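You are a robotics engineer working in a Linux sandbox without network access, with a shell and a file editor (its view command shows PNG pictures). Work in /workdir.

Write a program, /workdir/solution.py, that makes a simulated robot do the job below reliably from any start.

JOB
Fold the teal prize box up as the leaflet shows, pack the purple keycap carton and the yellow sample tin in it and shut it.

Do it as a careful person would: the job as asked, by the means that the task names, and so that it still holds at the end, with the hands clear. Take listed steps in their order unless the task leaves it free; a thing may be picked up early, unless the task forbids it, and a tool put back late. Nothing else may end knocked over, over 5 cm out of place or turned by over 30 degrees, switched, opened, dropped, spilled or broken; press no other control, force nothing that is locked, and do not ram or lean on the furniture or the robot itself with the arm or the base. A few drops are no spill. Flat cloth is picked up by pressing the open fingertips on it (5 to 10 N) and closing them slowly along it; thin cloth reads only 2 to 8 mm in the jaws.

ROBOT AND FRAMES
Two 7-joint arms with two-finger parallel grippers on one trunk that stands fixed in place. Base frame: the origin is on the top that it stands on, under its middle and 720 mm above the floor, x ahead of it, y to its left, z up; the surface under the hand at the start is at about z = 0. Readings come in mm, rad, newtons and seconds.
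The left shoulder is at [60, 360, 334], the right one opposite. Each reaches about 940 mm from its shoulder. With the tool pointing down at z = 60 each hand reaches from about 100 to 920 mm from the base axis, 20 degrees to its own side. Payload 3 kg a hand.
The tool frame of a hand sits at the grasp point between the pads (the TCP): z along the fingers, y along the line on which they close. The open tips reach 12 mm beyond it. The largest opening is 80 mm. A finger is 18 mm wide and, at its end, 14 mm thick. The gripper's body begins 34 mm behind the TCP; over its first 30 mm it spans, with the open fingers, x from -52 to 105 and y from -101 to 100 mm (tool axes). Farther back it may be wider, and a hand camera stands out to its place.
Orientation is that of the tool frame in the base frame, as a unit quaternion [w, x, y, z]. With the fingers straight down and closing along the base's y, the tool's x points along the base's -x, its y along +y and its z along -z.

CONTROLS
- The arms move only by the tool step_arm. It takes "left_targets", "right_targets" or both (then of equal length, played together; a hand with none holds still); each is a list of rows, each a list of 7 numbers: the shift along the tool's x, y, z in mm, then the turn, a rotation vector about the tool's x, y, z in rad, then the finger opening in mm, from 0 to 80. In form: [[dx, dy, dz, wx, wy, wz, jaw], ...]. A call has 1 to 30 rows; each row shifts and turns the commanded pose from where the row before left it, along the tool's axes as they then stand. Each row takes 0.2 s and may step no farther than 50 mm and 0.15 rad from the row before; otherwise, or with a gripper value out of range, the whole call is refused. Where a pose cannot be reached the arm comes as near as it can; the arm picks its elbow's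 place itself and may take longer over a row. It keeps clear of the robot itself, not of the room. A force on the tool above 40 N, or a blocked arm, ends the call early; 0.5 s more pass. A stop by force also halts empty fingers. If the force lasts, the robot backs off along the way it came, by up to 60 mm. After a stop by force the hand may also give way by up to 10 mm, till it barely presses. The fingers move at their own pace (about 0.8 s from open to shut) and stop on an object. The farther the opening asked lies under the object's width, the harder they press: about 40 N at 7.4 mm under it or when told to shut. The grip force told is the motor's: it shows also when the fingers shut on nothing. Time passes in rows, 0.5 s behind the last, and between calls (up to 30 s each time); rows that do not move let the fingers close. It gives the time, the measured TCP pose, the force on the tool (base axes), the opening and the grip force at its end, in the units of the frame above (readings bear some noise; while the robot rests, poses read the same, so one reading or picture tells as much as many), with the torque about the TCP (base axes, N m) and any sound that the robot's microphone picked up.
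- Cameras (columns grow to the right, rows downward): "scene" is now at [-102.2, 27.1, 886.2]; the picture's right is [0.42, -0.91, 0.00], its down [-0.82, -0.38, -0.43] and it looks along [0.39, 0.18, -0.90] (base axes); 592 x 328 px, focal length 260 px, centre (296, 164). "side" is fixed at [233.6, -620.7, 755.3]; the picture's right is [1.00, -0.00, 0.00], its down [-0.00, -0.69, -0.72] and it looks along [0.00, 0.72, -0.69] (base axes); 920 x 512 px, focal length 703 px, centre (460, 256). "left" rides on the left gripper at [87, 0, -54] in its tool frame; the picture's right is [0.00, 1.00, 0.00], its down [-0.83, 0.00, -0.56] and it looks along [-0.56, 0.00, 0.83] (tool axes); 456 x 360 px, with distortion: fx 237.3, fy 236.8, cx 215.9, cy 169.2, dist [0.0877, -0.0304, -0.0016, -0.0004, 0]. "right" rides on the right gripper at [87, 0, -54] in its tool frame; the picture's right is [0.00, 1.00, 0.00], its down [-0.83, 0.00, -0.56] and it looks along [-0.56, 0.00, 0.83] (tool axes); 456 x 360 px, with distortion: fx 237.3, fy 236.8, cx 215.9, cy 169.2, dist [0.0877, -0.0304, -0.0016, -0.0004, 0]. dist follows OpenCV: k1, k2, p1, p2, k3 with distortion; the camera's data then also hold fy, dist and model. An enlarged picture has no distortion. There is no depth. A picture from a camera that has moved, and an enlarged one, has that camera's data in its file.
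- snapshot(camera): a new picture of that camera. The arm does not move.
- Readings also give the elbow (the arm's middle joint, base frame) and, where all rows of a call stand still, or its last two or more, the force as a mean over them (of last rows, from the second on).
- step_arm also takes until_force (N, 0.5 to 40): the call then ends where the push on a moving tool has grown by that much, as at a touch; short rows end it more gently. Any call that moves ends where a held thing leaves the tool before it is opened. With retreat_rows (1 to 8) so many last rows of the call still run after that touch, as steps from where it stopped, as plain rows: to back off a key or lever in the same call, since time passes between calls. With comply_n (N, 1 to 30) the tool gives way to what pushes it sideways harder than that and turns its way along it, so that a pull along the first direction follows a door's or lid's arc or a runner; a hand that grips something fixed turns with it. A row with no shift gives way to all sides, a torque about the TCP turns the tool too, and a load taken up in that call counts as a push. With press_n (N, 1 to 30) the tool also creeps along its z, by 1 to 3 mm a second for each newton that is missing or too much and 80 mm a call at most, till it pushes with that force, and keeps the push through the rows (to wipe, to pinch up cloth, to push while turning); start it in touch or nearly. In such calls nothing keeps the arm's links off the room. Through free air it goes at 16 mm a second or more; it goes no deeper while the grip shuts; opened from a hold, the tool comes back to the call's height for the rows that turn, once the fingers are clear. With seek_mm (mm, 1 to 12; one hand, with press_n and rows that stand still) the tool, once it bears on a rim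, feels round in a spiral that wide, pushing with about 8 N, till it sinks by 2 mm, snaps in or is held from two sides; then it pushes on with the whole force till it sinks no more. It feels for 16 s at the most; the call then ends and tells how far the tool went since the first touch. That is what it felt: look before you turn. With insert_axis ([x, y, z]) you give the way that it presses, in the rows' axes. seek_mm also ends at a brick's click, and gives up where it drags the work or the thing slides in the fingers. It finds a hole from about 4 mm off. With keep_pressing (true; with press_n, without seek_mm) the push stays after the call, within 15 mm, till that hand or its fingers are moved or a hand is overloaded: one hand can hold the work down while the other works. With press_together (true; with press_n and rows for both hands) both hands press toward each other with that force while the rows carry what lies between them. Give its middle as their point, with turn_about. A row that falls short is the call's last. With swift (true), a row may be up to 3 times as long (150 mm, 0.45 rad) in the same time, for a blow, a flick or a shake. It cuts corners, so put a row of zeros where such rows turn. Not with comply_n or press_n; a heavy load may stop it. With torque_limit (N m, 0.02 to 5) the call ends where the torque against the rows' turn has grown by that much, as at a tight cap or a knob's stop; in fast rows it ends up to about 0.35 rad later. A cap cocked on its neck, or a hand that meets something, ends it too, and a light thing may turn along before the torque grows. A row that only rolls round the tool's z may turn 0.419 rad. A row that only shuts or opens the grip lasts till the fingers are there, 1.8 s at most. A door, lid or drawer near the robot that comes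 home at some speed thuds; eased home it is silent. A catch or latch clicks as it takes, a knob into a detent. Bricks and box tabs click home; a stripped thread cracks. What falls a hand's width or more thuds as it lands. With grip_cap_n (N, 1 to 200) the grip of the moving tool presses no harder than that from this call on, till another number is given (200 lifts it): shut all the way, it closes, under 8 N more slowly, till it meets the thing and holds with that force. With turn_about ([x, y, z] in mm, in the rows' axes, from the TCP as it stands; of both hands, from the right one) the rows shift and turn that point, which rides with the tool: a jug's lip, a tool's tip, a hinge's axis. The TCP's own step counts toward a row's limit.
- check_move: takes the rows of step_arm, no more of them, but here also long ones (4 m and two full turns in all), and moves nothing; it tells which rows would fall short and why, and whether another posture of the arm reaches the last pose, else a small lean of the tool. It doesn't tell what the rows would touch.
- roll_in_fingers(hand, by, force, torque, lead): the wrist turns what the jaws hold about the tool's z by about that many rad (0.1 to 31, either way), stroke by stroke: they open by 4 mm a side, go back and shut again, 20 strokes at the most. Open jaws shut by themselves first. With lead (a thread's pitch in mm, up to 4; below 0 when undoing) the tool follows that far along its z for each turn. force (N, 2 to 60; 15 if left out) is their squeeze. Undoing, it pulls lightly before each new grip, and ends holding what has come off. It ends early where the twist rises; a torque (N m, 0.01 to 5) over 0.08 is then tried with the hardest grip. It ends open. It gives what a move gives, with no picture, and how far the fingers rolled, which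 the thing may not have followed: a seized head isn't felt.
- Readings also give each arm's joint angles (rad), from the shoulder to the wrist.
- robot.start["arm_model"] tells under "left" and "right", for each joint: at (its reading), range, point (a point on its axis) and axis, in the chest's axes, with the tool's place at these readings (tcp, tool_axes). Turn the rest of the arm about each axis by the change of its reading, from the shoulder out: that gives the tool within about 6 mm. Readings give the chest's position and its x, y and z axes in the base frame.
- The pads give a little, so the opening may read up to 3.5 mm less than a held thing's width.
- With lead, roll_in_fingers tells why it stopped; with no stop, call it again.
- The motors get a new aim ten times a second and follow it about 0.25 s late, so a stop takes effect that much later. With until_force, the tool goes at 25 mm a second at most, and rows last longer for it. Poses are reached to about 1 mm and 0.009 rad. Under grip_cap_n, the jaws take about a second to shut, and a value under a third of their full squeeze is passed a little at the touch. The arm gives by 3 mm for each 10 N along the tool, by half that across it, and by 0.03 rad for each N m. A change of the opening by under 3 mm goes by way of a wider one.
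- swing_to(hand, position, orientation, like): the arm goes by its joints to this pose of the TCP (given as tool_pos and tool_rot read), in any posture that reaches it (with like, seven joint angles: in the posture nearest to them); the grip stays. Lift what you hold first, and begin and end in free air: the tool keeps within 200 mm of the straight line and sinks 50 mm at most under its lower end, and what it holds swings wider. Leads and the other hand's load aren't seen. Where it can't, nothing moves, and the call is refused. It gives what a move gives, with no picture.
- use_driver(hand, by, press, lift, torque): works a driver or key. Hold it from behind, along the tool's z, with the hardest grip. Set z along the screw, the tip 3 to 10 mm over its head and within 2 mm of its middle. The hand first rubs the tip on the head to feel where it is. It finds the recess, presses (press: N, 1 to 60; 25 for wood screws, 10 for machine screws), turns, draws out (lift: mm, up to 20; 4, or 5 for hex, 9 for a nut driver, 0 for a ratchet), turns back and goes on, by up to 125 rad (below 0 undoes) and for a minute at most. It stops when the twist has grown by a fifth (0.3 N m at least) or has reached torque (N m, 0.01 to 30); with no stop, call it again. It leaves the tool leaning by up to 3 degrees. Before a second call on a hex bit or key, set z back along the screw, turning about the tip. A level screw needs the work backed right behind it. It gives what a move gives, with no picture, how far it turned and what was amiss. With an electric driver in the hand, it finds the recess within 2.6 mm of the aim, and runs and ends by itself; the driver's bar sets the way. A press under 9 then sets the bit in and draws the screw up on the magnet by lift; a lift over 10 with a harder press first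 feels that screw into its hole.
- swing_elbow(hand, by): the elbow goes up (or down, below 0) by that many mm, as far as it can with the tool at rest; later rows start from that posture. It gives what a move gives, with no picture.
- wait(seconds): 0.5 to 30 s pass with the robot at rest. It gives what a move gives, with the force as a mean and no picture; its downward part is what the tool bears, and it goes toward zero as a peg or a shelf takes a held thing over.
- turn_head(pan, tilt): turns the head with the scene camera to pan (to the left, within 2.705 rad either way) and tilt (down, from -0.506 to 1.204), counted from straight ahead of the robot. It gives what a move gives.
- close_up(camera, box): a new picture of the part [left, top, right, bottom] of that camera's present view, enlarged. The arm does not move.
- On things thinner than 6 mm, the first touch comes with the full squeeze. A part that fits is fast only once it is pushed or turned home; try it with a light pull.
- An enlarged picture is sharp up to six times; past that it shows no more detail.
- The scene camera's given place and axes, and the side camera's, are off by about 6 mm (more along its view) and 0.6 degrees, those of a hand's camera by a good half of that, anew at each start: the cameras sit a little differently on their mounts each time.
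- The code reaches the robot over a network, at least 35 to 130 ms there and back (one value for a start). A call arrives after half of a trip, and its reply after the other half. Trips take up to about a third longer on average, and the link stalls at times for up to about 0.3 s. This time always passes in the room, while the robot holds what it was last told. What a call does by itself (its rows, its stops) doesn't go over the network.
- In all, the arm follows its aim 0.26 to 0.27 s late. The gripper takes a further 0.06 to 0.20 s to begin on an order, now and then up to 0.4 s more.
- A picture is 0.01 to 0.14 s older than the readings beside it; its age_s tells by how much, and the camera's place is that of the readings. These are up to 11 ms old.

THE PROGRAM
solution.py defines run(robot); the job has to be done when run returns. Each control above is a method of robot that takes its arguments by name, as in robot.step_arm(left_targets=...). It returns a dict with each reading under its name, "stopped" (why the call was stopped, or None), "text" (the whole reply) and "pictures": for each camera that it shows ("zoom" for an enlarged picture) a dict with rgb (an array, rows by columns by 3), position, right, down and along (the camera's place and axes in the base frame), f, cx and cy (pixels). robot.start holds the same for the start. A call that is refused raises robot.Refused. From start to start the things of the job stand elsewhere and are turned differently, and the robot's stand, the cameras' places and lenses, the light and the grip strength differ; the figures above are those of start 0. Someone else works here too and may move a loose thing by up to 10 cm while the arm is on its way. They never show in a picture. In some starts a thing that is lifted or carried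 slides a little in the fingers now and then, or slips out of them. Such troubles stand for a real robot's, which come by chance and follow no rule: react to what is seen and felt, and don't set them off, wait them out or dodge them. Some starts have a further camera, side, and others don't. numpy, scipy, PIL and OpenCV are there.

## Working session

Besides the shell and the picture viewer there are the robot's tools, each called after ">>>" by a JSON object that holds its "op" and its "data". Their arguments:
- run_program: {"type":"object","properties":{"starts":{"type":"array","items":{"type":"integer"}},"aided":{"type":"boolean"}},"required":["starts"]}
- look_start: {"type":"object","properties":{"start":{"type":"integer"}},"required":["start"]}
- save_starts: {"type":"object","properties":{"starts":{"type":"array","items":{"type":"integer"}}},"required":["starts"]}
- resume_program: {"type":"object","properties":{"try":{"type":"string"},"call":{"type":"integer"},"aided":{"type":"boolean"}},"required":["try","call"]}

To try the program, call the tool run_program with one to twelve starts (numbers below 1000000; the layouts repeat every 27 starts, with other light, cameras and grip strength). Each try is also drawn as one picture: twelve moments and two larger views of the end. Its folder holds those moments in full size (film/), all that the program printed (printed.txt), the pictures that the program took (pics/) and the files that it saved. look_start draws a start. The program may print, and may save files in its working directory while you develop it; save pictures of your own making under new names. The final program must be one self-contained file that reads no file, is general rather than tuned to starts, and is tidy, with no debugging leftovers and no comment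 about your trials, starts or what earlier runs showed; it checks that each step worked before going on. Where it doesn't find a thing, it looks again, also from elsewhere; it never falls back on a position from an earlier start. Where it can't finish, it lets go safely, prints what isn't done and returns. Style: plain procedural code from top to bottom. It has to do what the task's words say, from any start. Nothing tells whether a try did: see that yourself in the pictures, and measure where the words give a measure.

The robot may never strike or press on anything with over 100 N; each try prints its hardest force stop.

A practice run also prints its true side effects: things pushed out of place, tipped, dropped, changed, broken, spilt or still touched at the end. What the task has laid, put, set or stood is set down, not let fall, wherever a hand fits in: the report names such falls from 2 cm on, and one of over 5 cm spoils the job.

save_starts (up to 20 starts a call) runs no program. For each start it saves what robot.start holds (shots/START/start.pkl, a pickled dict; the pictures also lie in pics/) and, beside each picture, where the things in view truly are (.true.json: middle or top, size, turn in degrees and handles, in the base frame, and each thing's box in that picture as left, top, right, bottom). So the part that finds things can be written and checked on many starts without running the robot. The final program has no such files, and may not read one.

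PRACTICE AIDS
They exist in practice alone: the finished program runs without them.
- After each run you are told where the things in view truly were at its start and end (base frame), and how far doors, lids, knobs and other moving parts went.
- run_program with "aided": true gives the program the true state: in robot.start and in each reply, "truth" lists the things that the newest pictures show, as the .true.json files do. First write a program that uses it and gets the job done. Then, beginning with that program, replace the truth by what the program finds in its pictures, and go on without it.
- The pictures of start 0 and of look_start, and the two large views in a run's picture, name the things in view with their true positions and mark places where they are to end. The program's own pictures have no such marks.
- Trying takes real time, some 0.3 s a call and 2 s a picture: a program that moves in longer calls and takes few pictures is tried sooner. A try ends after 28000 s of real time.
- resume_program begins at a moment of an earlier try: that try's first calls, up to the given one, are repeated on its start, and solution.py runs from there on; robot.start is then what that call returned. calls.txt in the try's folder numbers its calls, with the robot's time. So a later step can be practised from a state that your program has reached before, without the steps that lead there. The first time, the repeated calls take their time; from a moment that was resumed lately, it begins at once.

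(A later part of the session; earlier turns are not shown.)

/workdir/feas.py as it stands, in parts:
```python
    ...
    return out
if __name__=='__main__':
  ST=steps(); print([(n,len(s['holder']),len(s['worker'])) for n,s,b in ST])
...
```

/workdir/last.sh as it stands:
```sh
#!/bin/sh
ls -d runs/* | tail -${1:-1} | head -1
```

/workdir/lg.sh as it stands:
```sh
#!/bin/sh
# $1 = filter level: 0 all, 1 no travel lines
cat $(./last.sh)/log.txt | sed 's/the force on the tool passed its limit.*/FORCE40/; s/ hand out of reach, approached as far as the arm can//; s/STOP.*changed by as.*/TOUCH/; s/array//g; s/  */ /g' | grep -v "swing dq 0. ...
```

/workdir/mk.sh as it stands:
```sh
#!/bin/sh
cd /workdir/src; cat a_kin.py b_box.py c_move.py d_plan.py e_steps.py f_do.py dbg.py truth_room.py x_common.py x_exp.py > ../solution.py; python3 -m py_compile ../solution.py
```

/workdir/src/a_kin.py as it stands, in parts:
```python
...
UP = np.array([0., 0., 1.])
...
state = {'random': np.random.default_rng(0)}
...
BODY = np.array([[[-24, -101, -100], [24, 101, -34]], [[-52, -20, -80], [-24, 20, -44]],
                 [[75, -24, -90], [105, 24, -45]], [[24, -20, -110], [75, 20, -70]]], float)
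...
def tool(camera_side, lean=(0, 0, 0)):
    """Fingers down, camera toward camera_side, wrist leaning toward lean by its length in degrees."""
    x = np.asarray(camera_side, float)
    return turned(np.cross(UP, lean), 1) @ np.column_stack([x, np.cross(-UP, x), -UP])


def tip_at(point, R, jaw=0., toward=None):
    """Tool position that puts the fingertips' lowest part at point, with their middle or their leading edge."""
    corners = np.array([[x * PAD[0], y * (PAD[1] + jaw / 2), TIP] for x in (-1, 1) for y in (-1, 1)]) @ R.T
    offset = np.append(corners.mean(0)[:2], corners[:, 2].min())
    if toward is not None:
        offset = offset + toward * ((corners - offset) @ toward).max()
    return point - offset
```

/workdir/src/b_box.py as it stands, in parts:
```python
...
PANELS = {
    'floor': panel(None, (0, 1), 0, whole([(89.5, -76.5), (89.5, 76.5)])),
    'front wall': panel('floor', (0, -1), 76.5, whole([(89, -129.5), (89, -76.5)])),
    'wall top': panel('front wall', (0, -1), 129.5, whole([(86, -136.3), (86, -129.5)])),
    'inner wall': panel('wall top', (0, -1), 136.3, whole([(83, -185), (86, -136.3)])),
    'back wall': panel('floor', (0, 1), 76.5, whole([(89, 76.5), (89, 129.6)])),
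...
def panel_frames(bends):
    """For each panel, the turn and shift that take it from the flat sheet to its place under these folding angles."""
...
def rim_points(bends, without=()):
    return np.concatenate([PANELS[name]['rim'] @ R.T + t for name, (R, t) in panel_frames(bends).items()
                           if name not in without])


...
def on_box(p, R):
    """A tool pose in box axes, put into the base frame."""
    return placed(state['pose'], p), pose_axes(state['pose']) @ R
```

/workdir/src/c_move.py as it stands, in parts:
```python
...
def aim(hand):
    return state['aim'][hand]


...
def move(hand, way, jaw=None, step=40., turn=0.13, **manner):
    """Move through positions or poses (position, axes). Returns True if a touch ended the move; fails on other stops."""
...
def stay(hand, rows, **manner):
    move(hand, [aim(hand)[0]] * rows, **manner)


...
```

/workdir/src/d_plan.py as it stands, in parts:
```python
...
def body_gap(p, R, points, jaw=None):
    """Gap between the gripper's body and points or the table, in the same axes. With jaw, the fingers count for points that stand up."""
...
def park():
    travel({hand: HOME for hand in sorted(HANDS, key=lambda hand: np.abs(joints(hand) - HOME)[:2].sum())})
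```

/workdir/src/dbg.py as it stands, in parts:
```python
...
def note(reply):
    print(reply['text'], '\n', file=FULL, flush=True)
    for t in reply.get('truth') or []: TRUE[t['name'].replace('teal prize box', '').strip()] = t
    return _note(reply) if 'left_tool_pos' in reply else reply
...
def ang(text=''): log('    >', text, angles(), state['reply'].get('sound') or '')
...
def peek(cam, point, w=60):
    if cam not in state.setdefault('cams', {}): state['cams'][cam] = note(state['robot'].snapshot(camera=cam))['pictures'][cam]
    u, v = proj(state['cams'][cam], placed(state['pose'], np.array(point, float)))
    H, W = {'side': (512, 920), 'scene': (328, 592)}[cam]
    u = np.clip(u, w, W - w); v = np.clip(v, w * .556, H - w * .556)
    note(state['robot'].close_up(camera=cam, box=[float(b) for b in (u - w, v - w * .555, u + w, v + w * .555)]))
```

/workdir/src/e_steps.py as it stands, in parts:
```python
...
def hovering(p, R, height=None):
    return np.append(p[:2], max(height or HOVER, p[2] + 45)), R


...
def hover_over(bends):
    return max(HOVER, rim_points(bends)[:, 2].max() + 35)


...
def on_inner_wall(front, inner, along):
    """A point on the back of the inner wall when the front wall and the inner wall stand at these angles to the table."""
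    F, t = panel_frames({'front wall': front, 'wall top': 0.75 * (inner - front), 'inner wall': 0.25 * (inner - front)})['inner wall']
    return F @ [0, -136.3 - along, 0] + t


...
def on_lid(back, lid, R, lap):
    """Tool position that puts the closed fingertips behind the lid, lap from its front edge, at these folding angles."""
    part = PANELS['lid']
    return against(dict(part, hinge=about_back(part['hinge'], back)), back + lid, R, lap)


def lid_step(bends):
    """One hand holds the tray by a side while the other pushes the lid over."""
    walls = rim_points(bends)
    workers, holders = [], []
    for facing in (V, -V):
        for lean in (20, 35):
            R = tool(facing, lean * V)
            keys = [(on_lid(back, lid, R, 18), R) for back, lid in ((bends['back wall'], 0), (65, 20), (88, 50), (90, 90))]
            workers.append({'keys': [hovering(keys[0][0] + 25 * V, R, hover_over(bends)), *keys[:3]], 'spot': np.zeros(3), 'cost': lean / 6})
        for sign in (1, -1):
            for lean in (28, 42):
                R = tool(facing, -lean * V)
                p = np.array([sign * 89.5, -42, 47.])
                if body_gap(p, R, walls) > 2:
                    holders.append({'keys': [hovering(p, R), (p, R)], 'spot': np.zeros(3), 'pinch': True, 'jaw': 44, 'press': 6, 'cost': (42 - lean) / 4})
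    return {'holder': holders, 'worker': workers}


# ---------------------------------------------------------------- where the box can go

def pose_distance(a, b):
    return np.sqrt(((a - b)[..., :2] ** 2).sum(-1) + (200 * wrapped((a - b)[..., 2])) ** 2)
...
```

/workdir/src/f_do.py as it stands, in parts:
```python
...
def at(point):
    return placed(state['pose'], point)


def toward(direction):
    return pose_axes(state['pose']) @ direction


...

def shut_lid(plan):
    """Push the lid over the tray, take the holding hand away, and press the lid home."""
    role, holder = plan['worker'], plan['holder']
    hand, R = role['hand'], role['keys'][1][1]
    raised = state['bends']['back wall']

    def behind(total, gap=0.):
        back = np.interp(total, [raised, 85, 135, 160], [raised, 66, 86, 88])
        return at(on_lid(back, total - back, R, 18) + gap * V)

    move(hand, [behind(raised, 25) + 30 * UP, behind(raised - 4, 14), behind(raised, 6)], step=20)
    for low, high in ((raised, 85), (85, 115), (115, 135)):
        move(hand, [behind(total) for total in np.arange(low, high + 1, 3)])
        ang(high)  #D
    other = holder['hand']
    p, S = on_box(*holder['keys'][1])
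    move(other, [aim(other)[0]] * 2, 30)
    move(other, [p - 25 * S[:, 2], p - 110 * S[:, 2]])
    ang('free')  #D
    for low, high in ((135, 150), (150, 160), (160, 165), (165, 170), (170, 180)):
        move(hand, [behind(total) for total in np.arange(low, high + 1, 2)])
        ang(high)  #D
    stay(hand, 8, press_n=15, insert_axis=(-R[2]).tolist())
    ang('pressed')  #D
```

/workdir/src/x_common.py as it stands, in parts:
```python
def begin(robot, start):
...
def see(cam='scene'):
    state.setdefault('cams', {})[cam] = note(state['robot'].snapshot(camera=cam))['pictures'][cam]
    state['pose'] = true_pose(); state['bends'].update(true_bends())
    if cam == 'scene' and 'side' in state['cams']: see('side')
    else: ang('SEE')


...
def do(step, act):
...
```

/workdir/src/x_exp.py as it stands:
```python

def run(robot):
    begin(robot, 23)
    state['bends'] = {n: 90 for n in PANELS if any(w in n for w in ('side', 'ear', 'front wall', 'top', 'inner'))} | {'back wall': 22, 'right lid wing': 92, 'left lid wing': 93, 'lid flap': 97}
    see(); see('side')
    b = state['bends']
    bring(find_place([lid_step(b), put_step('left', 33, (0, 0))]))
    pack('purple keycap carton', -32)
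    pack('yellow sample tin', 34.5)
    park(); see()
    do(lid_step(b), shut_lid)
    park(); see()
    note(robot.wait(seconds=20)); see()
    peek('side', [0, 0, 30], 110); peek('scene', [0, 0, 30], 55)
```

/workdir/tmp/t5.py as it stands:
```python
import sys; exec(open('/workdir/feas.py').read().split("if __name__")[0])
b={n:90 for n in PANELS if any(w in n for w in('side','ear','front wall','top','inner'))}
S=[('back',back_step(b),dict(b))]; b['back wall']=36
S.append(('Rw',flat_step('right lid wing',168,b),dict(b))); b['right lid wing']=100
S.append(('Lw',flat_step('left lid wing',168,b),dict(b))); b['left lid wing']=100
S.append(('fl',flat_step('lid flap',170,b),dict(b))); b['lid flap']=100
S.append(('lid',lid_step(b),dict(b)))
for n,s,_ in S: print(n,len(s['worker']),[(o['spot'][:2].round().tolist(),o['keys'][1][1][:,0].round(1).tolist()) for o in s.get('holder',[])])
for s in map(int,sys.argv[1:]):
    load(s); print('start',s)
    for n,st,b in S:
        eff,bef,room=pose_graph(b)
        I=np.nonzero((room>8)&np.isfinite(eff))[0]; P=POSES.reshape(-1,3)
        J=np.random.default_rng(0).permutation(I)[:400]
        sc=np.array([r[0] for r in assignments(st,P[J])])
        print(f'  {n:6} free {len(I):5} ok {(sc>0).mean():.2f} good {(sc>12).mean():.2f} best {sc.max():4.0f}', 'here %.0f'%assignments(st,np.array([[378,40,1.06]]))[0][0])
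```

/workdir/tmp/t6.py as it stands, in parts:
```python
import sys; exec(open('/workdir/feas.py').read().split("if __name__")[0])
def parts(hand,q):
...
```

```bash
cd /workdir; ./lg.sh 1 220 | sed 's/FW=[0-9]* IW=[0-9]* //; s/LFE=[0-9]* //; s/RFE=[0-9]* //; s/WT=[0-9]* //'; tail -3 $(./last.sh)/calls.txt; ls $(./last.sh)/pics | grep png | tr '\n' ' '
```

```text
 > SEE @[[179, -39, 2], -40, 0] 
 > SEE @[[179, -39, 2], -40, 0] 
PLACE [400. 40. -10.] 20.333333333333332 309.5706045170126 115
SLIDE left front wall 12 [400. 40. -10.]
 > pinched BW=23 LBE=83 LLW=93 LS=90 L=-1 LF=97 RBE=84 RLW=92 RS=89 @[[179, -39, 2], -40, 0] 
 > let go BW=23 LBE=83 LLW=93 LS=90 L=-1 LF=97 RBE=84 RLW=92 RS=89 @[[401, 40, 2], -10, 0] 
 > SEE BW=23 LBE=83 LLW=93 LS=90 L=-1 LF=97 RBE=84 RLW=92 RS=89 @[[401, 40, 2], -10, 0] 
PICK purple keycap carton 17.616666666666667 left (-10, 0)
 REFUSED swing left [2.0, -0.47, -1.07, 2.2, -0.51, 1.1, -0.62] [-0.527, -0.297, -0.019, 2.197, -0.009, 1.255, -0.492] it found no way there; nothing moved
 t1308 l swing dq 0.12 e [-0.1 -0.3 0.2] 
 t1310 l swing dq 0.21 e [ 0.1 -0.1 0.2] 
 REFUSED swing left [1.92, -0.29, -1.06, 2.43, -0.45, 1.02, -0.58] [-0.527, -0.297, -0.021, 2.197, -0.009, 1.253, -0.492] it found no way there; nothing moved
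 down {'name': 'purple keycap carton', 'centre': [369.0, 42.0, 13.0], 'size': [50.0, 95.0, 17.0], 'yaw': 170.0, 'tilt': 1, 'foot_top_z': [3.0, 22.0]}
 put {'name': 'purple keycap carton', 'centre': [369.0, 42.0, 12.0], 'size': [50.0, 95.0, 17.0], 'yaw': 170.0, 'tilt': 0, 'foot_top_z': [3.0, 20.0]}
PICK yellow sample tin 14.808333333333334 left (-20, 0)
 t1338 l swing dq 0.13 e [ 1. -0.4 0.3] 
 down {'name': 'yellow sample tin', 'centre': [434.0, 32.0, 17.0], 'size': [48.0, 78.0, 17.0], 'yaw': 170.0, 'tilt': 4, 'foot_top_z': [5.0, 28.0]}
 put {'name': 'yellow sample tin', 'centre': [433.0, 32.0, 12.0], 'size': [48.0, 78.0, 17.0], 'yaw': 170.0, 'tilt': 0, 'foot_top_z': [3.0, 20.0]}
 > SEE BW=23 LBE=83 LLW=93 LS=90 L=-1 LF=97 RBE=84 RLW=92 RS=89 @[[401, 40, 2], -10, 0] 
PLAN shut_lid 20 {'holder': ('right', ([0., 0., 0.]), ([ 0. , -0.7, -0.7]), ([ 0. , 0.7, -0.7])), 'worker': ('left', ([0., 0., 0.]), ([ 0. , 0.9, -0.3]), ([ 0. , -0.3, -0.9]))}
 > pinched BW=23 LBE=83 LLW=93 LS=90 L=-1 LF=97 RBE=84 RLW=92 RS=89 @[[400, 41, 2], -10, 0] 
 t1375 r [ 89.7 -40.7 47.5] e [0.2 1.3 0. ] F [-1.4 0.5 8.1] j 2.8 
 t1382 l [ -0.7 120.7 182.3] e [-0.7 -0. -1. ] F [ 0.3 2.2 -0.6] j 0.0 
 > 85 BW=76 LBE=89 LLW=93 LS=90 L=6 LF=97 RBE=89 RLW=92 RS=90 @[[401, 39, 2], -10, 0] 
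 > 115 BW=90 LBE=90 LLW=93 LS=90 L=19 LF=97 RBE=90 RLW=92 RS=90 @[[400, 39, 2], -10, 0] 
 t1387 l [ 1.1 9. 156.9] e [1.1 0.1 1.4] F [-4.3 6.3 7.7] j 0.0 
 > 135 BW=90 LBE=90 LLW=93 LS=90 L=40 LF=97 RBE=90 RLW=92 RS=90 @[[401, 38, 2], -9, 0] 
 > free BW=90 LBE=90 LLW=93 LS=90 L=40 LF=97 RBE=90 RLW=92 RS=90 @[[400, 36, 2], -8, 0] 
 > 150 BW=90 LBE=90 LLW=93 LS=89 L=56 LF=97 RBE=90 RLW=92 RS=90 @[[398, 30, 2], -9, 0] 
 > 160 BW=90 LBE=90 LLW=93 LS=89 L=67 LF=97 RBE=90 RLW=92 RS=90 @[[397, 29, 1], -10, 0] 
 > 165 BW=90 LBE=90 LLW=93 LS=89 L=71 LF=97 RBE=90 RLW=92 RS=90 @[[397, 28, 2], -10, 0] 
 t1396 l [ 0.8 -30.8 98.7] e [0.8 0.6 7.6] F [-5.1 6.5 25.9] j 0.0 
 > 170 BW=90 LBE=90 LLW=93 LS=89 L=72 LF=97 RBE=90 RLW=92 RS=90 @[[397, 27, 1], -10, 0] 
 t1397 l [ 1. -31. 99.6] e [0. 0. 0.] F [ 0.9 -0.6 2. ] j 0.0 STOP row 3 (left hand): FORCE40
701 1395.0 s step_arm
702 1396.2 s step_arm
703 1397.4 s step_arm
684_side.png 685_scene.png 686_side.png 701_scene.png 702_side.png 708_left.png 720_left.png 726_left.png 732_left.png 741_left.png 747_left.png 753_scene.png 754_side.png 
```

```bash
cd /workdir && grep -n snapshot runs/047*/calls.txt | tail -2 && python3 - <<'EOF'
p='src/f_do.py'; s=open(p).read()
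a=s.index("def shut_lid")
s=s[:a]+'''def shut_lid(plan):
    """Push the lid over the tray, take the holding hand away, and press the lid home."""
    role, holder = plan['worker'], plan['holder']
    hand, R = role['hand'], role['keys'][1][1]
    raised = state['bends']['back wall']

    def behind(total, gap=0.):
        back = np.interp(total, [raised, 85, 115, 135, 152], [raised, 74, 87, 84, 74])
        return at(on_lid(back, total - back, R, 18) + gap * V)

    move(hand, [behind(raised, 25) + 30 * UP, behind(raised - 4, 14), behind(raised, 6)], step=20)
    for low, high in ((raised, 85), (85, 118)):
        move(hand, [behind(total) for total in np.arange(low, high + 1, 3)])
        ang(high)  #D
    other = holder['hand']
    p, S = on_box(*holder['keys'][1])
    move(other, [aim(other)[0]] * 2, 30)
    move(other, [p - 25 * S[:, 2], p - 110 * S[:, 2]])
    ang('free')  #D
    for low, high in ((118, 136), (136, 146), (146, 154)):
        move(hand, [behind(total) for total in np.arange(low, high + 1, 2)])
        ang(high)  #D
    for k in range(7):
        hit = move(hand, [aim(hand)[0] - 9 * UP - toward(V) * (k > 1) * 3], step=1.5, until_force=12)
        ang('down')  #D
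        if hit: break
    stay(hand, 8, press_n=15, insert_axis=(-R[2]).tolist())
    ang('pressed')  #D
    move(hand, [aim(hand)[0] + 4 * UP * k for k in range(1, 9)])
    ang('up')  #D
'''
open(p,'w').write(s)
open('src/x_exp.py','w').write('''

def run(robot):
    begin(robot, 23)
    state['bends'] = {n: 90 for n in PANELS if any(w in n for w in ('side', 'ear', 'front wall', 'top', 'inner'))} | {'back wall': 22, 'right lid wing': 92, 'left lid wing': 93, 'lid flap': 97}
    see(); see('side')
    b = state['bends']
    do(lid_step(b), shut_lid)
    park(); see()
    note(robot.wait(seconds=20)); see()
    peek('side', [0, 0, 30], 110); peek('scene', [0, 0, 30], 55)
''')
EOF
./mk.sh
```

```text
680:680 1355.6 s snapshot
681:681 1355.7 s snapshot
```

>>> {"op": "resume_program", "data": {"try": "047_start23", "call": 681, "aided": true}}

```text
start 23: the program ran to its end; ended at 1452 s after 45 calls; force stops 0; side effects: none; picture: runs/048_start23/film.png
truly, at the start (base frame, mm): teal prize box middle [121.0, 161.0, 2.0], turned -83.0 degrees; purple keycap carton middle [94.0, 625.0, 16.0], turned -34.0 degrees; teal prize box inside top [122.0, 161.0, 3.0], turned -83.0 degrees; yellow sample tin middle [162.0, 579.0, 16.0], turned -34.0 degrees; prizes board middle [121.0, 593.0, 4.0], turned -34.0 degrees; leaflet middle [648.0, 267.0, 133.0], turned -90.0 degrees; teal prize box right lid wing middle [336.0, 80.0, 2.0], turned to 0.0 degrees (shut 90.0, open 0.0); teal prize box lid flap middle [413.0, 195.0, 2.0], turned to -0.0 degrees (shut 90.0, open 0.0); orange t-shirt middle [358.0, 668.0, 28.0]; teal t-shirt middle [606.0, -289.0, 28.0]; teal prize box lid middle [321.0, 184.0, 2.0], turned to -0.0 degrees (shut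 90.0, open 0.0); folded purple t-shirt middle [370.0, -281.0, 31.0], turned -89.0 degrees; teal prize box right back ear middle [236.0, 57.0, 2.0], turned to 0.0 degrees (shut 90.0, open 0.0); folded purple t-shirt middle [364.0, -276.0, 10.0], turned -91.0 degrees
truly, at the end (base frame, mm): teal prize box middle [377.0, -83.0, 2.0], turned -7.0 degrees; purple keycap carton middle [341.0, -77.0, 12.0], turned 172.0 degrees; teal prize box inside top [377.0, -82.0, 3.0], turned -7.0 degrees; yellow sample tin middle [410.0, -88.0, 12.0], turned 173.0 degrees; orange t-shirt middle [358.0, 668.0, 28.0]
truly, parts that move: teal prize box right lid wing turns from 90 (shut) to 0 (open) degrees: 0 at the start, 0 to 92.1 on the way, 92.1 at the end; teal prize box lid flap turns from 90 (shut) to 0 (open) degrees: -0 at the start, -0 to 98.7 on the way, 97.4 at the end; teal prize box lid turns from 90 (shut) to 0 (open) degrees: -0 at the start, -0.7 to 31.3 on the way, 15.7 at the end; teal prize box right back ear turns from 90 (shut) to 0 (open) degrees: 0 at the start, 0 to 90 on the way, 86 at the end; teal prize box right side turns from 90 (shut) to 0 (open) degrees: 89.2 at the start, 89.2 to 89.9 on the way, 89.8 at the end; teal prize box back wall turns from 90 (shut) to 0 (open) degrees: 22.5 at the start, 22.5 to 90.5 on the way, 39.2 at the end; teal prize box left back ear turns from 90 (shut) to 0 (open) degrees: 83.3 at the start, 83.3 to 90 on the way, 88.1 at the end; teal prize box left lid wing turns from 90 (shut) to 0 (open) degrees: 93.3 at the start, 93.2 to 93.3 on the way, 93.2 at the end
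```

```bash
cd /workdir; ./lg.sh 0 220 | sed 's/FW=[0-9]* IW=[0-9]* //; s/LFE=[0-9]* //; s/RFE=[0-9]* //; s/WT=[0-9]* //; s/LBE=[0-9]* //; s/RBE=[0-9]* //'; ls $(./last.sh)/pics | grep png | tr '\n' ' '
```

```text
 > SEE LF=97 @[[401, 40, 2], -10, 0] 
 > SEE LF=97 @[[401, 40, 2], -10, 0] 
PLAN shut_lid 20 {'holder': ('right', ([0., 0., 0.]), ([ 0. , -0.7, -0.7]), ([ 0. , 0.7, -0.7])), 'worker': ('left', ([0., 0., 0.]), ([ 0. , 0.9, -0.3]), ([ 0. , -0.3, -0.9]))}
 t1371 r [ 90.2 -41.7 104.7] e [ 0.7 0.3 -0.3] F [-0.7 -0.9 -0.4] j 43.9 
 t1372 l [ -0.2 290. 148. ] e [-0.2 -0.1 0.1] F [-0.6 0.4 0. ] j 0.1 
 t1373 r [ 89.9 -58.5 65.8] e [ 0.4 -0.4 1. ] F [-0.4 0.1 0.2] j 43.9 
 t1375 r [ 90. -41.7 47.3] e [0.5 0.3 0.3] F [ 0.2 0.3 -0.1] j 43.9 
 t1377 r [ 89.9 -41.7 47.3] e [0.4 0.3 0.3] F [-0. 0.2 0.3] j 2.7 
 > pinched BW=23 LLW=93 LS=90 L=-1 LF=97 RLW=92 RS=90 @[[401, 40, 2], -10, 0] 
 t1379 r [ 90.1 -41.5 47.3] e [0.6 0.5 0. ] F [-0.7 0.4 8.1] j 2.7 
 t1381 l [ 0.5 272. 66.1] e [0.5 0.9 0.9] F [-0.2 0.4 -0.5] j 0.1 
 t1386 l [ -0.3 116. 185.4] e [-0.3 0.2 -0.2] F [ 0.3 -0. -0.4] j 0.1 
 > 85 BW=77 LLW=93 LS=89 L=7 LF=97 RLW=92 RS=90 @[[401, 40, 2], -10, 0] 
 t1389 l [ -0.1 35.4 174.6] e [-0.1 0.9 0.4] F [0.8 0.6 0.7] j 0.1 
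 > 118 BW=90 LLW=93 LS=89 L=26 LF=97 RLW=92 RS=90 @[[401, 39, 2], -10, 0] 
 t1390 r [ 89.7 -41.5 45.1] e [ 0.2 0.5 -2.2] F [0.3 0.5 0.6] j 29.6 
 t1392 r [ 89.7 -114.8 125.9] e [ 0.2 0.8 -2.8] F [-0.1 -0.5 0.4] j 29.6 
 > free BW=82 LLW=93 LS=89 L=16 LF=97 RLW=92 RS=90 @[[393, -9, 2], -10, 0] 
 t1394 l [ -0.8 6.2 151.1] e [-0.8 0.3 0.3] F [ 0.1 1.3 -1.1] j 0.1 
 > 136 BW=76 LLW=93 LS=89 L=14 LF=97 RLW=92 RS=90 @[[385, -55, 2], -10, 0] 
 t1396 l [ 0.7 -2.4 134.3] e [0.7 0.2 1.2] F [0.7 1.3 7.1] j 0.1 
 > 146 BW=68 LLW=93 LS=89 L=31 LF=97 RLW=92 RS=90 @[[384, -58, 2], -10, 0] 
 t1398 l [ 0. -7.6 117.1] e [ 0. 0.8 -0.2] F [-0.1 -0.1 0.1] j 0.1 
 > 154 BW=75 LLW=93 LS=89 L=30 LF=97 RLW=92 RS=90 @[[384, -58, 2], -10, 0] 
 t1400 l [ -0.9 -7.9 108.3] e [-0.9 0.5 0. ] F [0.1 0.6 0.1] j 0.1 
 > down BW=78 LLW=93 LS=89 L=27 LF=97 RLW=92 RS=90 @[[384, -58, 2], -10, 0] 
 t1401 l [-0.6 -8.7 99.7] e [-0.6 -0.3 0.4] F [0.4 0.4 0.8] j 0.1 
 > down BW=79 LLW=93 LS=89 L=27 LF=97 RLW=92 RS=90 @[[384, -59, 2], -10, 0] 
 t1403 l [ -0.4 -11.9 90.2] e [-0.4 -0.5 -0.1] F [ 0.1 1.1 -0.1] j 0.1 
 > down BW=81 LLW=93 LS=89 L=26 LF=97 RLW=92 RS=90 @[[383, -62, 2], -10, 0] 
 t1405 l [ 0.3 -15.3 81.1] e [ 0.3 -0.9 -0.2] F [-0.9 1.3 0.5] j 0.1 
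 > down BW=81 LLW=93 LS=89 L=26 LF=97 RLW=92 RS=90 @[[382, -67, 2], -10, 0] 
 t1407 l [ -0.3 -18.5 71.9] e [-0.3 -1.1 -0.4] F [0.1 0.7 0.9] j 0.1 
 > down BW=81 LLW=93 LS=89 L=26 LF=97 RLW=92 RS=90 @[[381, -73, 2], -10, 0] 
 t1409 l [ -0.1 -21.2 62.9] e [-0.1 -0.9 -0.4] F [0.3 0.8 0.9] j 0.1 
 > down BW=82 LLW=93 LS=89 L=26 LF=97 RLW=92 RS=90 @[[379, -77, 2], -10, 0] 
 t1411 l [ 0.4 -22.3 62.4] e [ 0.4 -1.4 0.5] F [0.7 1. 1.4] j 0.1 TOUCH
 > down BW=82 LLW=93 LS=89 L=25 LF=97 RLW=92 RS=90 @[[379, -78, 2], -10, 0] 
 t1413 l [ -0.2 -21.3 35.1] e [-0.2 -0.4 0. ] F [0.6 1. 1.5] j 0.1 
 > pressed BW=87 LLW=93 LS=89 L=23 LF=99 RLW=92 RS=90 @[[379, -79, 2], -10, 0] 
 t1415 l [ -0.6 -22. 67.4] e [-0.6 -1.2 0.3] F [ 0.5 0.5 -0.1] j 0.1 
 > up BW=80 LLW=93 LS=89 L=23 LF=98 RLW=92 RS=90 @[[375, -84, 2], -7, 0] 
 t1417 l [ 0.2 -21. 147.8] e [ 0.2 -0.1 -0.1] F [-0.7 0.5 0.1] j 0.1 
 t1418 r [ 89.8 -114.7 125.9] e [ 0.3 1. -2.8] F [0.6 0.1 0.5] j 29.6 
 t1419 r [ 89. -115.6 156. ] e [-0.5 0. -2.7] F [0.2 0.3 0. ] j 29.6 
 > SEE BW=39 LLW=93 LS=89 L=16 LF=97 RLW=92 RS=90 @[[377, -83, 2], -7, 0] 
 > SEE BW=39 LLW=93 LS=89 L=16 LF=97 RLW=92 RS=90 @[[377, -83, 2], -7, 0] 
754_side.png 755_scene.png 756_side.png 794_scene.png 795_side.png 797_scene.png 798_side.png 799_zoom.png 800_zoom.png 
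```

```bash
cd /workdir && cat > tmp/t7.py <<'EOF'
exec(open('/workdir/feas.py').read().split("if __name__")[0])
b={n:90 for n in PANELS if any(w in n for w in('side','ear','front wall','top','inner'))}|{'back wall':90,'right lid wing':92,'left lid wing':92,'lid flap':103}
def dense(b,names):
    out=[]
    for n,(R,t) in panel_frames(b).items():
        if n in names:
            o=PANELS[n]['outline']; c=o.mean(0)
            e=np.concatenate([np.linspace(a,d,40) for a,d in zip(o,np.roll(o,-1,0))])
            out.append(np.concatenate([c+(e-c)*k for k in (1,.85,.7,.5,.3)])@R.T+t)
    return np.concatenate(out)
def gap(p,R,pts,jaw,fingers=True):
    l=(pts-p)@R
    B=list(BODY)+[[[-48,-48,-190],[48,48,-95]]]+([[[-9,-jaw/2-15,-22],[9,jaw/2+15,12.2]],[[-10,-jaw/2-26,-34],[10,jaw/2+26,-22]]] if fingers else [])
    B=np.array(B,float); d=np.maximum(B[:,0]-l[:,None],l[:,None]-B[:,1]).max(-1)
    return d.min()
lidn=['lid','lid flap','left lid wing','right lid wing']
def report(tag,p,R,others):
    L=next((L for L in range(0,90) if gap(p,R,dense(b|{'lid':L},lidn),3)<4),90)
    print(tag,'L max',L,'walls %.0f'%gap(p,R,dense(b,others),24),'body %.0f'%body_gap(p,R,rim_points(b,lidn)))
for facing in (V,-V):
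  for v,lean in ((-42,42),(-48,30),(-38,50),(-52,15),(-34,56)):
    report(f'side f{facing[1]} v{v} lean{lean}',np.array([89.5,v,48.]),tool(facing,-lean*V),['wall top','inner wall','front wall'])
for facing in (U,-U):
  for u,lean in ((72,15),(68,30),(62,42),(58,50),(52,56)):
    report(f'front f{facing[0]} u{u} lean{lean}',np.array([u,-73,48.]),tool(facing,lean*U),['right side'])
EOF
python3 tmp/t7.py
```

```text
side f1.0 v-42 lean42 L max 13 walls 6 body 6
side f1.0 v-48 lean30 L max 6 walls 6 body 14
side f1.0 v-38 lean50 L max 20 walls 0 body 0
side f1.0 v-52 lean15 L max 0 walls 6 body 21
side f1.0 v-34 lean56 L max 22 walls -5 body -5
side f-1.0 v-42 lean42 L max 39 walls 6 body 6
side f-1.0 v-48 lean30 L max 36 walls 6 body 14
side f-1.0 v-38 lean50 L max 42 walls 0 body -4
side f-1.0 v-52 lean15 L max 29 walls 6 body 21
side f-1.0 v-34 lean56 L max 44 walls -5 body -14
front f1.0 u72 lean15 L max 1 walls 6 body 23
front f1.0 u68 lean30 L max 1 walls 6 body 18
front f1.0 u62 lean42 L max 2 walls 6 body 11
front f1.0 u58 lean50 L max 3 walls 5 body -4
front f1.0 u52 lean56 L max 4 walls -1 body -14
front f-1.0 u72 lean15 L max 1 walls 6 body 23
front f-1.0 u68 lean30 L max 1 walls 6 body 18
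front f-1.0 u62 lean42 L max 2 walls 6 body 11
front f-1.0 u58 lean50 L max 3 walls 5 body 6
front f-1.0 u52 lean56 L max 4 walls -1 body -1
```

```bash
cd /workdir && python3 - <<'EOF'
p='src/e_steps.py'; s=open(p).read()
a=s.index("def lid_step"); b=s.index("\n\n# ---------------------------------------------------------------- where the box can go")
s=s[:a]+'''def lid_step(bends):
    """One hand presses on the top of the front wall, where its fingers also lead the flap in, while the other pushes the lid over."""
    workers, holders = [], []
    for facing, lean in ((V, 20), (V, 35), (-V, 35)):
        R = tool(facing, lean * V)
        for u in (0, 40, -40):
            keys = [(on_lid(back, lid, R, 18) + u * U, R) for back, lid in ((bends['back wall'], 0), (77, 8), (88, 40), (88, 78), (90, 90))]
            workers.append({'keys': [hovering(keys[0][0] + 25 * V, R, hover_over(bends)), *keys[:4]], 'spot': np.zeros(3),
                            'shift': u * U, 'cost': lean / 6 + abs(u) / 10})
    R = tool(-V, -36 * V)
    for u in (0, 25, -25):
        p = tip_at(np.array([u, -63, 56.]), R, 56, V)
        holders.append({'keys': [hovering(p, R), (p, R)], 'spot': np.zeros(3), 'arc': [], 'jaw': 56, 'press': 14, 'cost': abs(u) / 10})
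    return {'holder': holders, 'worker': workers}
'''+s[b:]
open(p,'w').write(s)
p='src/f_do.py'; s=open(p).read()
a=s.index("def shut_lid")
s=s[:a]+'''def shut_lid(plan):
    """Push the lid over the tray until the flap is in, take the holding hand away, and press the lid home."""
    role, holder = plan['worker'], plan['holder']
    hand, R = role['hand'], role['keys'][1][1]
    raised = state['bends']['back wall']

    def behind(total, gap=0.):
        back = np.interp(total, [raised, 85, 115], [raised, 76, 88])
        return at(on_lid(back, total - back, R, 18) + role['shift'] + gap * V)

    move(hand, [behind(raised, 25) + 30 * UP, behind(raised - 4, 14), behind(raised, 6)], step=20)
    for low, high in ((raised, 85), (85, 118), (118, 136), (136, 154)):
        move(hand, [behind(total) for total in np.arange(low, high + 1, 3)])
        ang(high)  #D
    for low, high in ((154, 158), (158, 162), (162, 166), (166, 170)):
        hit = move(hand, [behind(total) for total in np.arange(low, high + 1, 1)], until_force=12)
        ang(high)  #D
        if hit: break
    other = holder['hand']
    p, S = aim(other)
    move(other, [p + 20 * UP - 14 * toward(V), p + 30 * UP - 70 * S[:, 2]])
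    ang('free')  #D
    for low, high in ((170, 174), (174, 178), (178, 182)):
        hit = move(hand, [behind(total) for total in np.arange(low, high + 1, 1)], until_force=12)
        ang(high)  #D
        if hit: break
    stay(hand, 8, press_n=15, insert_axis=(-R[2]).tolist())
    ang('pressed')  #D
    move(hand, [aim(hand)[0] + 4 * UP * k for k in range(1, 9)])
    ang('up')  #D
'''
open(p,'w').write(s)
EOF
./mk.sh; sed -i 's/for n,st,b in S:/for n,st,b in S[-1:]:/' tmp/t5.py; python3 tmp/t5.py 23 24 | tail -4
```

```text
start 23
  lid    free  6118 ok 0.28 good 0.17 best   19 here -99
start 24
  lid    free  4255 ok 0.25 good 0.17 best   19 here -99
```

>>> {"op": "resume_program", "data": {"try": "047_start23", "call": 681, "aided": true}}

```text
start 23: the program ran to its end; ended at 1442 s after 40 calls; force stops 0; side effects: none; picture: runs/049_start23/film.png
truly, at the start (base frame, mm): teal prize box middle [121.0, 161.0, 2.0], turned -83.0 degrees; purple keycap carton middle [94.0, 625.0, 16.0], turned -34.0 degrees; teal prize box inside top [122.0, 161.0, 3.0], turned -83.0 degrees; yellow sample tin middle [162.0, 579.0, 16.0], turned -34.0 degrees; prizes board middle [121.0, 593.0, 4.0], turned -34.0 degrees; leaflet middle [648.0, 267.0, 133.0], turned -90.0 degrees; teal prize box right lid wing middle [336.0, 80.0, 2.0], turned to 0.0 degrees (shut 90.0, open 0.0); teal prize box lid flap middle [413.0, 195.0, 2.0], turned to -0.0 degrees (shut 90.0, open 0.0); orange t-shirt middle [358.0, 668.0, 28.0]; teal t-shirt middle [606.0, -289.0, 28.0]; teal prize box lid middle [321.0, 184.0, 2.0], turned to -0.0 degrees (shut 90.0, open 0.0); folded purple t-shirt middle [370.0, -281.0, 31.0], turned -89.0 degrees; teal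 prize box right back ear middle [236.0, 57.0, 2.0], turned to 0.0 degrees (shut 90.0, open 0.0); folded purple t-shirt middle [364.0, -276.0, 10.0], turned -91.0 degrees
truly, at the end (base frame, mm): teal prize box middle [401.0, 36.0, 2.0], turned -10.0 degrees; purple keycap carton middle [365.0, 42.0, 12.0], turned 169.0 degrees; teal prize box inside top [401.0, 38.0, 3.0], turned -10.0 degrees; yellow sample tin middle [433.0, 27.0, 12.0], turned 170.0 degrees; orange t-shirt middle [358.0, 668.0, 28.0]
truly, parts that move: teal prize box right lid wing turns from 90 (shut) to 0 (open) degrees: 0 at the start, 0 to 92.1 on the way, 92.1 at the end; teal prize box lid flap turns from 90 (shut) to 0 (open) degrees: -0 at the start, -0 to 97 on the way, 31.4 at the end; teal prize box lid turns from 90 (shut) to 0 (open) degrees: -0 at the start, -0.7 to 88.3 on the way, 51.7 at the end; teal prize box right back ear turns from 90 (shut) to 0 (open) degrees: 0 at the start, 0 to 90 on the way, 86.6 at the end; teal prize box left lid wing turns from 90 (shut) to 0 (open) degrees: 93.3 at the start, 93.1 to 93.3 on the way, 93.1 at the end; teal prize box back wall turns from 90 (shut) to 0 (open) degrees: 22.8 at the start, 22.8 to 90.5 on the way, 51 at the end; teal prize box left back ear turns from 90 (shut) to 0 (open) degrees: 83.3 at the start, 83.3 to 90 on the way, 86.6 at the end; teal prize box left side turns from 90 (shut) to 0 (open) degrees: 89.5 at the start, 89.2 to 89.5 on the way, 89.2 at the end
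```

```bash
cd /workdir; ./lg.sh 0 220 | sed 's/FW=[0-9]* IW=[0-9]* //; s/LFE=[0-9]* //; s/RFE=[0-9]* //; s/WT=[0-9]* //; s/LBE=[0-9]* //; s/RBE=[0-9]* //'; ls $(./last.sh)/pics | grep png | tr '\n' ' '
```

```text
 > SEE LF=97 @[[401, 40, 2], -10, 0] 
 > SEE LF=97 @[[401, 40, 2], -10, 0] 
PLAN shut_lid 19 {'holder': ('right', ([0., 0., 0.]), ([ 0. , -0.8, -0.6]), ([ 0. , 0.6, -0.8])), 'worker': ('left', ([0., 0., 0.]), ([ 0. , 0.8, -0.6]), ([ 0. , -0.6, -0.8]))}
 t1370 r [ -0.3 -76.5 115.7] e [-0.3 0.6 -0.2] F [-0.3 -0.8 -0.4] j 55.6 
 t1371 l [ 0.2 287.5 147.9] e [ 0.2 -0.2 0. ] F [-1.5 1.5 1.1] j 0.0 
 t1372 r [ 0.2 -77.3 95.1] e [ 0.2 -0.2 0.2] F [ 0.2 -0.1 0.8] j 55.6 
 t1373 r [ -0.3 -76.8 75.6] e [-0.3 0.3 0.7] F [-0. -0.3 0. ] j 55.6 
 t1376 r [ -0.2 -77.5 70.2] e [-0.2 -0.4 0. ] F [ 0.2 -0.9 0.3] j 55.6 TOUCH
 t1378 r [ 0.1 -77. 69.8] e [0.1 0.2 0. ] F [-1.8 -1. 15.4] j 55.6 
 t1380 l [ 0.5 268.7 64.4] e [ 0.5 -0. 0.5] F [-0. 0.7 0. ] j 0.0 
 t1385 l [ -0.1 115.4 181.9] e [-0.1 -0.4 -0.7] F [-1. 0.9 1.1] j 0.0 
 > 85 BW=78 LLW=93 LS=89 L=7 LF=97 RLW=92 RS=89 @[[402, 40, 2], -10, 0] 
 t1388 l [ 0. 34.5 171. ] e [ 0. -0.5 0.2] F [ 1.4 1.3 -0.1] j 0.0 
 > 118 BW=90 LLW=93 LS=89 L=26 LF=97 RLW=92 RS=89 @[[402, 40, 2], -10, 0] 
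 t1390 l [ 0.8 2.9 148.2] e [ 0.8 -0.6 0.6] F [-0.8 1.4 0. ] j 0.0 
 > 136 BW=90 LLW=93 LS=89 L=45 LF=97 RLW=92 RS=89 @[[402, 40, 2], -10, 0] 
 t1392 l [ 0.4 -17.8 118.8] e [0.4 0.4 0.6] F [0.2 1.4 0.3] j 0.0 
 > 154 BW=90 LLW=93 LS=89 L=63 LF=97 RLW=92 RS=89 @[[402, 40, 2], -10, 0] 
 t1394 l [ 1.2 -19.7 115.7] e [ 1.2 -0.1 0. ] F [0.1 1.7 1.6] j 0.0 TOUCH
 > 158 BW=90 LLW=93 LS=89 L=64 LF=96 RLW=92 RS=89 @[[402, 40, 2], -10, 0] 
 t1395 r [ -1.1 -118.9 150.4] e [-1.1 -0.6 -6. ] F [-0.3 -0.2 0. ] j 55.6 
 > free BW=90 LLW=93 LS=89 L=64 LF=43 RLW=92 RS=89 @[[401, 40, 1], -10, 0] 
 t1398 l [ 1. -30.5 82.4] e [ 1. 0.5 -0.1] F [0.8 0.6 1.2] j 0.0 
 > 174 BW=90 LLW=93 LS=89 L=84 LF=45 RLW=92 RS=89 @[[401, 38, 2], -10, 0] 
 t1399 l [ 0.9 -31.3 76. ] e [0.9 0.9 1.1] F [0.5 1.5 5.5] j 0.0 
 > 178 BW=90 LLW=93 LS=89 L=87 LF=26 RLW=92 RS=89 @[[401, 38, 2], -10, 0] 
 t1401 l [ 0.6 -31.8 74.6] e [ 0.6 0.7 -0.1] F [1. 0.1 4.5] j 0.0 TOUCH
 > 182 BW=90 LLW=93 LS=89 L=88 LF=12 RLW=92 RS=89 @[[401, 38, 2], -10, 0] 
 t1403 l [ 0.7 -31.9 73.2] e [0.7 0.6 0. ] F [-0.4 1.3 16.7] j 0.0 
 > pressed BW=90 LLW=93 LS=89 L=88 LF=1 RLW=92 RS=89 @[[401, 37, 2], -10, 0] 
 t1405 l [ -0.3 -32.3 101.3] e [-0.3 0.1 -3.9] F [-1.4 -0.6 0.5] j 0.0 
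 > up BW=88 LLW=93 LS=89 L=77 LF=31 RLW=92 RS=89 @[[401, 37, 2], -10, 0] 
 t1406 l [ 0.8 -33.7 143. ] e [ 0.8 -1.2 -4.9] F [-0.4 -0.4 -0.3] j 0.0 
 t1407 l [ -1.1 -32.5 147.5] e [-1.1 -0. -0.4] F [ 0.6 0. -0.8] j 0.0 
 t1408 r [ -1.9 -119.9 179.9] e [-1.9 -1.6 -6.5] F [-0. -0.5 1. ] j 55.6 
 t1409 r [ 0.6 -117.9 187.6] e [0.6 0.4 1.2] F [ 0.3 -0.1 0.7] j 55.6 
 > SEE BW=51 LLW=93 LS=89 L=52 LF=31 RLW=92 RS=89 @[[401, 36, 2], -10, 0] 
 > SEE BW=51 LLW=93 LS=89 L=52 LF=31 RLW=92 RS=89 @[[401, 36, 2], -10, 0] 
755_side.png 756_scene.png 757_side.png 789_scene.png 790_side.png 792_scene.png 793_side.png 794_zoom.png 795_zoom.png 
```

```bash
cd /workdir && python3 - <<'EOF'
p='src/e_steps.py'; s=open(p).read()
s=s.replace("R = tool(-V, -36 * V)","R = tool(-V, -30 * V)").replace("np.array([u, -63, 56.]), R, 56, V)","np.array([u, -72, 53.]), R, 56, V)")
open(p,'w').write(s)
p='src/f_do.py'; s=open(p).read()
s=s.replace("back = np.interp(total, [raised, 85, 115], [raised, 76, 88])","back = np.interp(total, [raised, 85, 115, 136, 160, 166, 178], [raised, 76, 88, 88, 76, 76, 88])")
s=s.replace("move(other, [p + 20 * UP - 14 * toward(V), p + 30 * UP - 70 * S[:, 2]])","move(other, [p + 14 * UP - 25 * toward(V), p + 30 * UP - 70 * S[:, 2] - 25 * toward(V)])")
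s=s.replace("(118, 136), (136, 154)):","(118, 136), (136, 145), (145, 154)):")
open(p,'w').write(s)
EOF
./mk.sh
```

```text
(no output)
```

>>> {"op": "resume_program", "data": {"try": "047_start23", "call": 681, "aided": true}}

```text
start 23: the program ran to its end; ended at 1443 s after 41 calls; force stops 0; side effects: none; picture: runs/050_start23/film.png
truly, at the start (base frame, mm): teal prize box middle [121.0, 161.0, 2.0], turned -83.0 degrees; purple keycap carton middle [94.0, 625.0, 16.0], turned -34.0 degrees; teal prize box inside top [122.0, 161.0, 3.0], turned -83.0 degrees; yellow sample tin middle [162.0, 579.0, 16.0], turned -34.0 degrees; prizes board middle [121.0, 593.0, 4.0], turned -34.0 degrees; leaflet middle [648.0, 267.0, 133.0], turned -90.0 degrees; teal prize box right lid wing middle [336.0, 80.0, 2.0], turned to 0.0 degrees (shut 90.0, open 0.0); teal prize box lid flap middle [413.0, 195.0, 2.0], turned to -0.0 degrees (shut 90.0, open 0.0); orange t-shirt middle [358.0, 668.0, 28.0]; teal t-shirt middle [606.0, -289.0, 28.0]; teal prize box lid middle [321.0, 184.0, 2.0], turned to -0.0 degrees (shut 90.0, open 0.0); folded purple t-shirt middle [370.0, -281.0, 31.0], turned -89.0 degrees; teal prize box right back ear middle [236.0, 57.0, 2.0], turned to 0.0 degrees (shut 90.0, open 0.0); folded purple t-shirt middle [364.0, -276.0, 10.0], turned -91.0 degrees
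truly, at the end (base frame, mm): teal prize box middle [401.0, 35.0, 2.0], turned -10.0 degrees; purple keycap carton middle [365.0, 42.0, 12.0], turned 170.0 degrees; teal prize box inside top [401.0, 37.0, 3.0], turned -10.0 degrees; yellow sample tin middle [433.0, 27.0, 12.0], turned 170.0 degrees; orange t-shirt middle [358.0, 668.0, 28.0]
truly, parts that move: teal prize box right lid wing turns from 90 (shut) to 0 (open) degrees: 0 at the start, 0 to 92.1 on the way, 92.1 at the end; teal prize box lid flap turns from 90 (shut) to 0 (open) degrees: -0 at the start, -0 to 97 on the way, 96 at the end; teal prize box lid turns from 90 (shut) to 0 (open) degrees: -0 at the start, -0.7 to 73.3 on the way, 40 at the end; teal prize box right back ear turns from 90 (shut) to 0 (open) degrees: 0 at the start, 0 to 90 on the way, 86.2 at the end; teal prize box left lid wing turns from 90 (shut) to 0 (open) degrees: 93.3 at the start, 93.1 to 93.3 on the way, 93.1 at the end; teal prize box back wall turns from 90 (shut) to 0 (open) degrees: 22.8 at the start, 22.8 to 90.5 on the way, 47.3 at the end; teal prize box left back ear turns from 90 (shut) to 0 (open) degrees: 83.3 at the start, 83.3 to 90 on the way, 86.2 at the end; teal prize box left side turns from 90 (shut) to 0 (open) degrees: 89.5 at the start, 89.1 to 89.5 on the way, 89.1 at the end
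```

```bash
cd /workdir; ./lg.sh 0 220 | sed 's/FW=[0-9]* IW=[0-9]* //; s/LFE=[0-9]* //; s/RFE=[0-9]* //; s/WT=[0-9]* //; s/LBE=[0-9]* //; s/RBE=[0-9]* //' | tail -n +8; ls $(./last.sh)/pics | grep png | tr '\n' ' '
```

```text
 t1374 r [ -0.4 -86.1 72. ] e [-0.4 -0.5 0.1] F [-0.3 0.2 0.5] j 55.7 
 t1377 r [ -0. -86.1 64.5] e [-0. -0.6 0. ] F [0.3 1. 1.2] j 55.7 TOUCH
 t1379 r [ 0. -86. 64.1] e [ 0. -0.5 0. ] F [-2.4 -1.3 16. ] j 55.7 
 t1381 l [ 0. 268.7 65.9] e [ 0. -0. 2.] F [ 0. -0.2 -0.4] j 0.3 
 t1386 l [ -1. 115.4 182.9] e [-1. -0.4 0.3] F [ 0.1 0.4 -0.3] j 0.3 
 > 85 BW=78 LLW=93 LS=89 L=7 LF=97 RLW=92 RS=89 @[[401, 40, 2], -10, 0] 
 t1389 l [ -1.5 35.6 172.2] e [-1.5 0.6 1.4] F [0.4 1.3 0.3] j 0.3 
 > 118 BW=90 LLW=93 LS=89 L=26 LF=97 RLW=92 RS=89 @[[402, 40, 2], -10, 0] 
 t1391 l [ -0.3 3.2 149.9] e [-0.3 -0.2 2.3] F [0.2 1. 1.5] j 0.3 
 > 136 BW=90 LLW=93 LS=89 L=44 LF=97 RLW=92 RS=89 @[[402, 40, 2], -10, 0] 
 t1392 l [ -0.8 -5.4 134.1] e [-0.8 -0.4 1.8] F [-0.2 0.2 0.9] j 0.3 
 > 145 BW=90 LLW=93 LS=89 L=52 LF=97 RLW=92 RS=89 @[[402, 40, 2], -10, 0] 
 t1394 l [ -1.3 -10.4 118.9] e [-1.3 -0.5 1.6] F [-0.1 -0.4 0.8] j 0.3 
 > 154 BW=90 LLW=93 LS=89 L=61 LF=97 RLW=92 RS=89 @[[402, 40, 2], -10, 0] 
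 t1395 l [ -0.9 -12. 111.8] e [-0.9 -0.6 1.7] F [ 0.9 -1.4 1.7] j 0.3 
 > 158 BW=90 LLW=93 LS=89 L=65 LF=97 RLW=92 RS=89 @[[402, 40, 2], -10, 0] 
 t1397 l [ -1.1 -13.6 104.5] e [-1.1 -0. 1.5] F [-1.2 0.3 1.2] j 0.3 
 > 162 BW=90 LLW=93 LS=89 L=69 LF=97 RLW=92 RS=89 @[[402, 40, 2], -10, 0] 
 t1399 l [ -0.8 -14.8 100.6] e [-0.8 -0.2 0.1] F [-0.8 0.1 0.3] j 0.3 TOUCH
 > 166 BW=90 LLW=93 LS=89 L=72 LF=97 RLW=92 RS=89 @[[402, 40, 2], -10, 0] 
 t1400 r [ -0.9 -147. 149.7] e [-0.9 -1.4 -5. ] F [ 0.7 -0.4 0.1] j 55.7 
 > free BW=90 LLW=93 LS=89 L=72 LF=97 RLW=92 RS=89 @[[401, 40, 2], -10, 0] 
 t1401 l [ -1.1 -15.4 100.1] e [-1.1 -0.4 0.3] F [0.6 0.9 1.9] j 0.3 TOUCH
 > 174 BW=90 LLW=93 LS=89 L=72 LF=97 RLW=92 RS=89 @[[401, 38, 2], -10, 0] 
 t1403 l [ -1. -14.4 99.6] e [-1. 0.6 0. ] F [-1.5 2.8 15. ] j 0.3 
 > pressed BW=89 LLW=93 LS=89 L=73 LF=95 RLW=92 RS=89 @[[401, 38, 2], -10, 0] 
 t1406 l [ -0.8 -15.4 127.5] e [-0.8 -0.4 -4.1] F [0.2 0.2 0.7] j 0.3 
 > up BW=87 LLW=93 LS=89 L=60 LF=96 RLW=92 RS=89 @[[401, 36, 2], -10, 0] 
 t1407 l [ -1.7 -15.5 156.7] e [-1.7 -0.5 -4.9] F [0.3 0.7 0.6] j 0.3 
 t1407 l [ -0.6 -15. 161.8] e [-0.6 -0. 0.2] F [ 1. -0.3 0.7] j 0.3 
 t1409 r [ 0.1 -145.4 179.6] e [ 0.1 0.2 -5.1] F [-0.1 0.1 0.4] j 55.7 
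 t1410 r [ -0.2 -145.7 185.7] e [-0.2 -0.2 1. ] F [-0.6 -0.2 -0.3] j 55.7 
 > SEE BW=47 LLW=93 LS=89 L=40 LF=96 RLW=92 RS=89 @[[401, 35, 2], -10, 0] 
 > SEE BW=47 LLW=93 LS=89 L=40 LF=96 RLW=92 RS=89 @[[401, 35, 2], -10, 0] 
755_side.png 756_scene.png 757_side.png 790_scene.png 791_side.png 793_scene.png 794_side.png 795_zoom.png 796_zoom.png 
```

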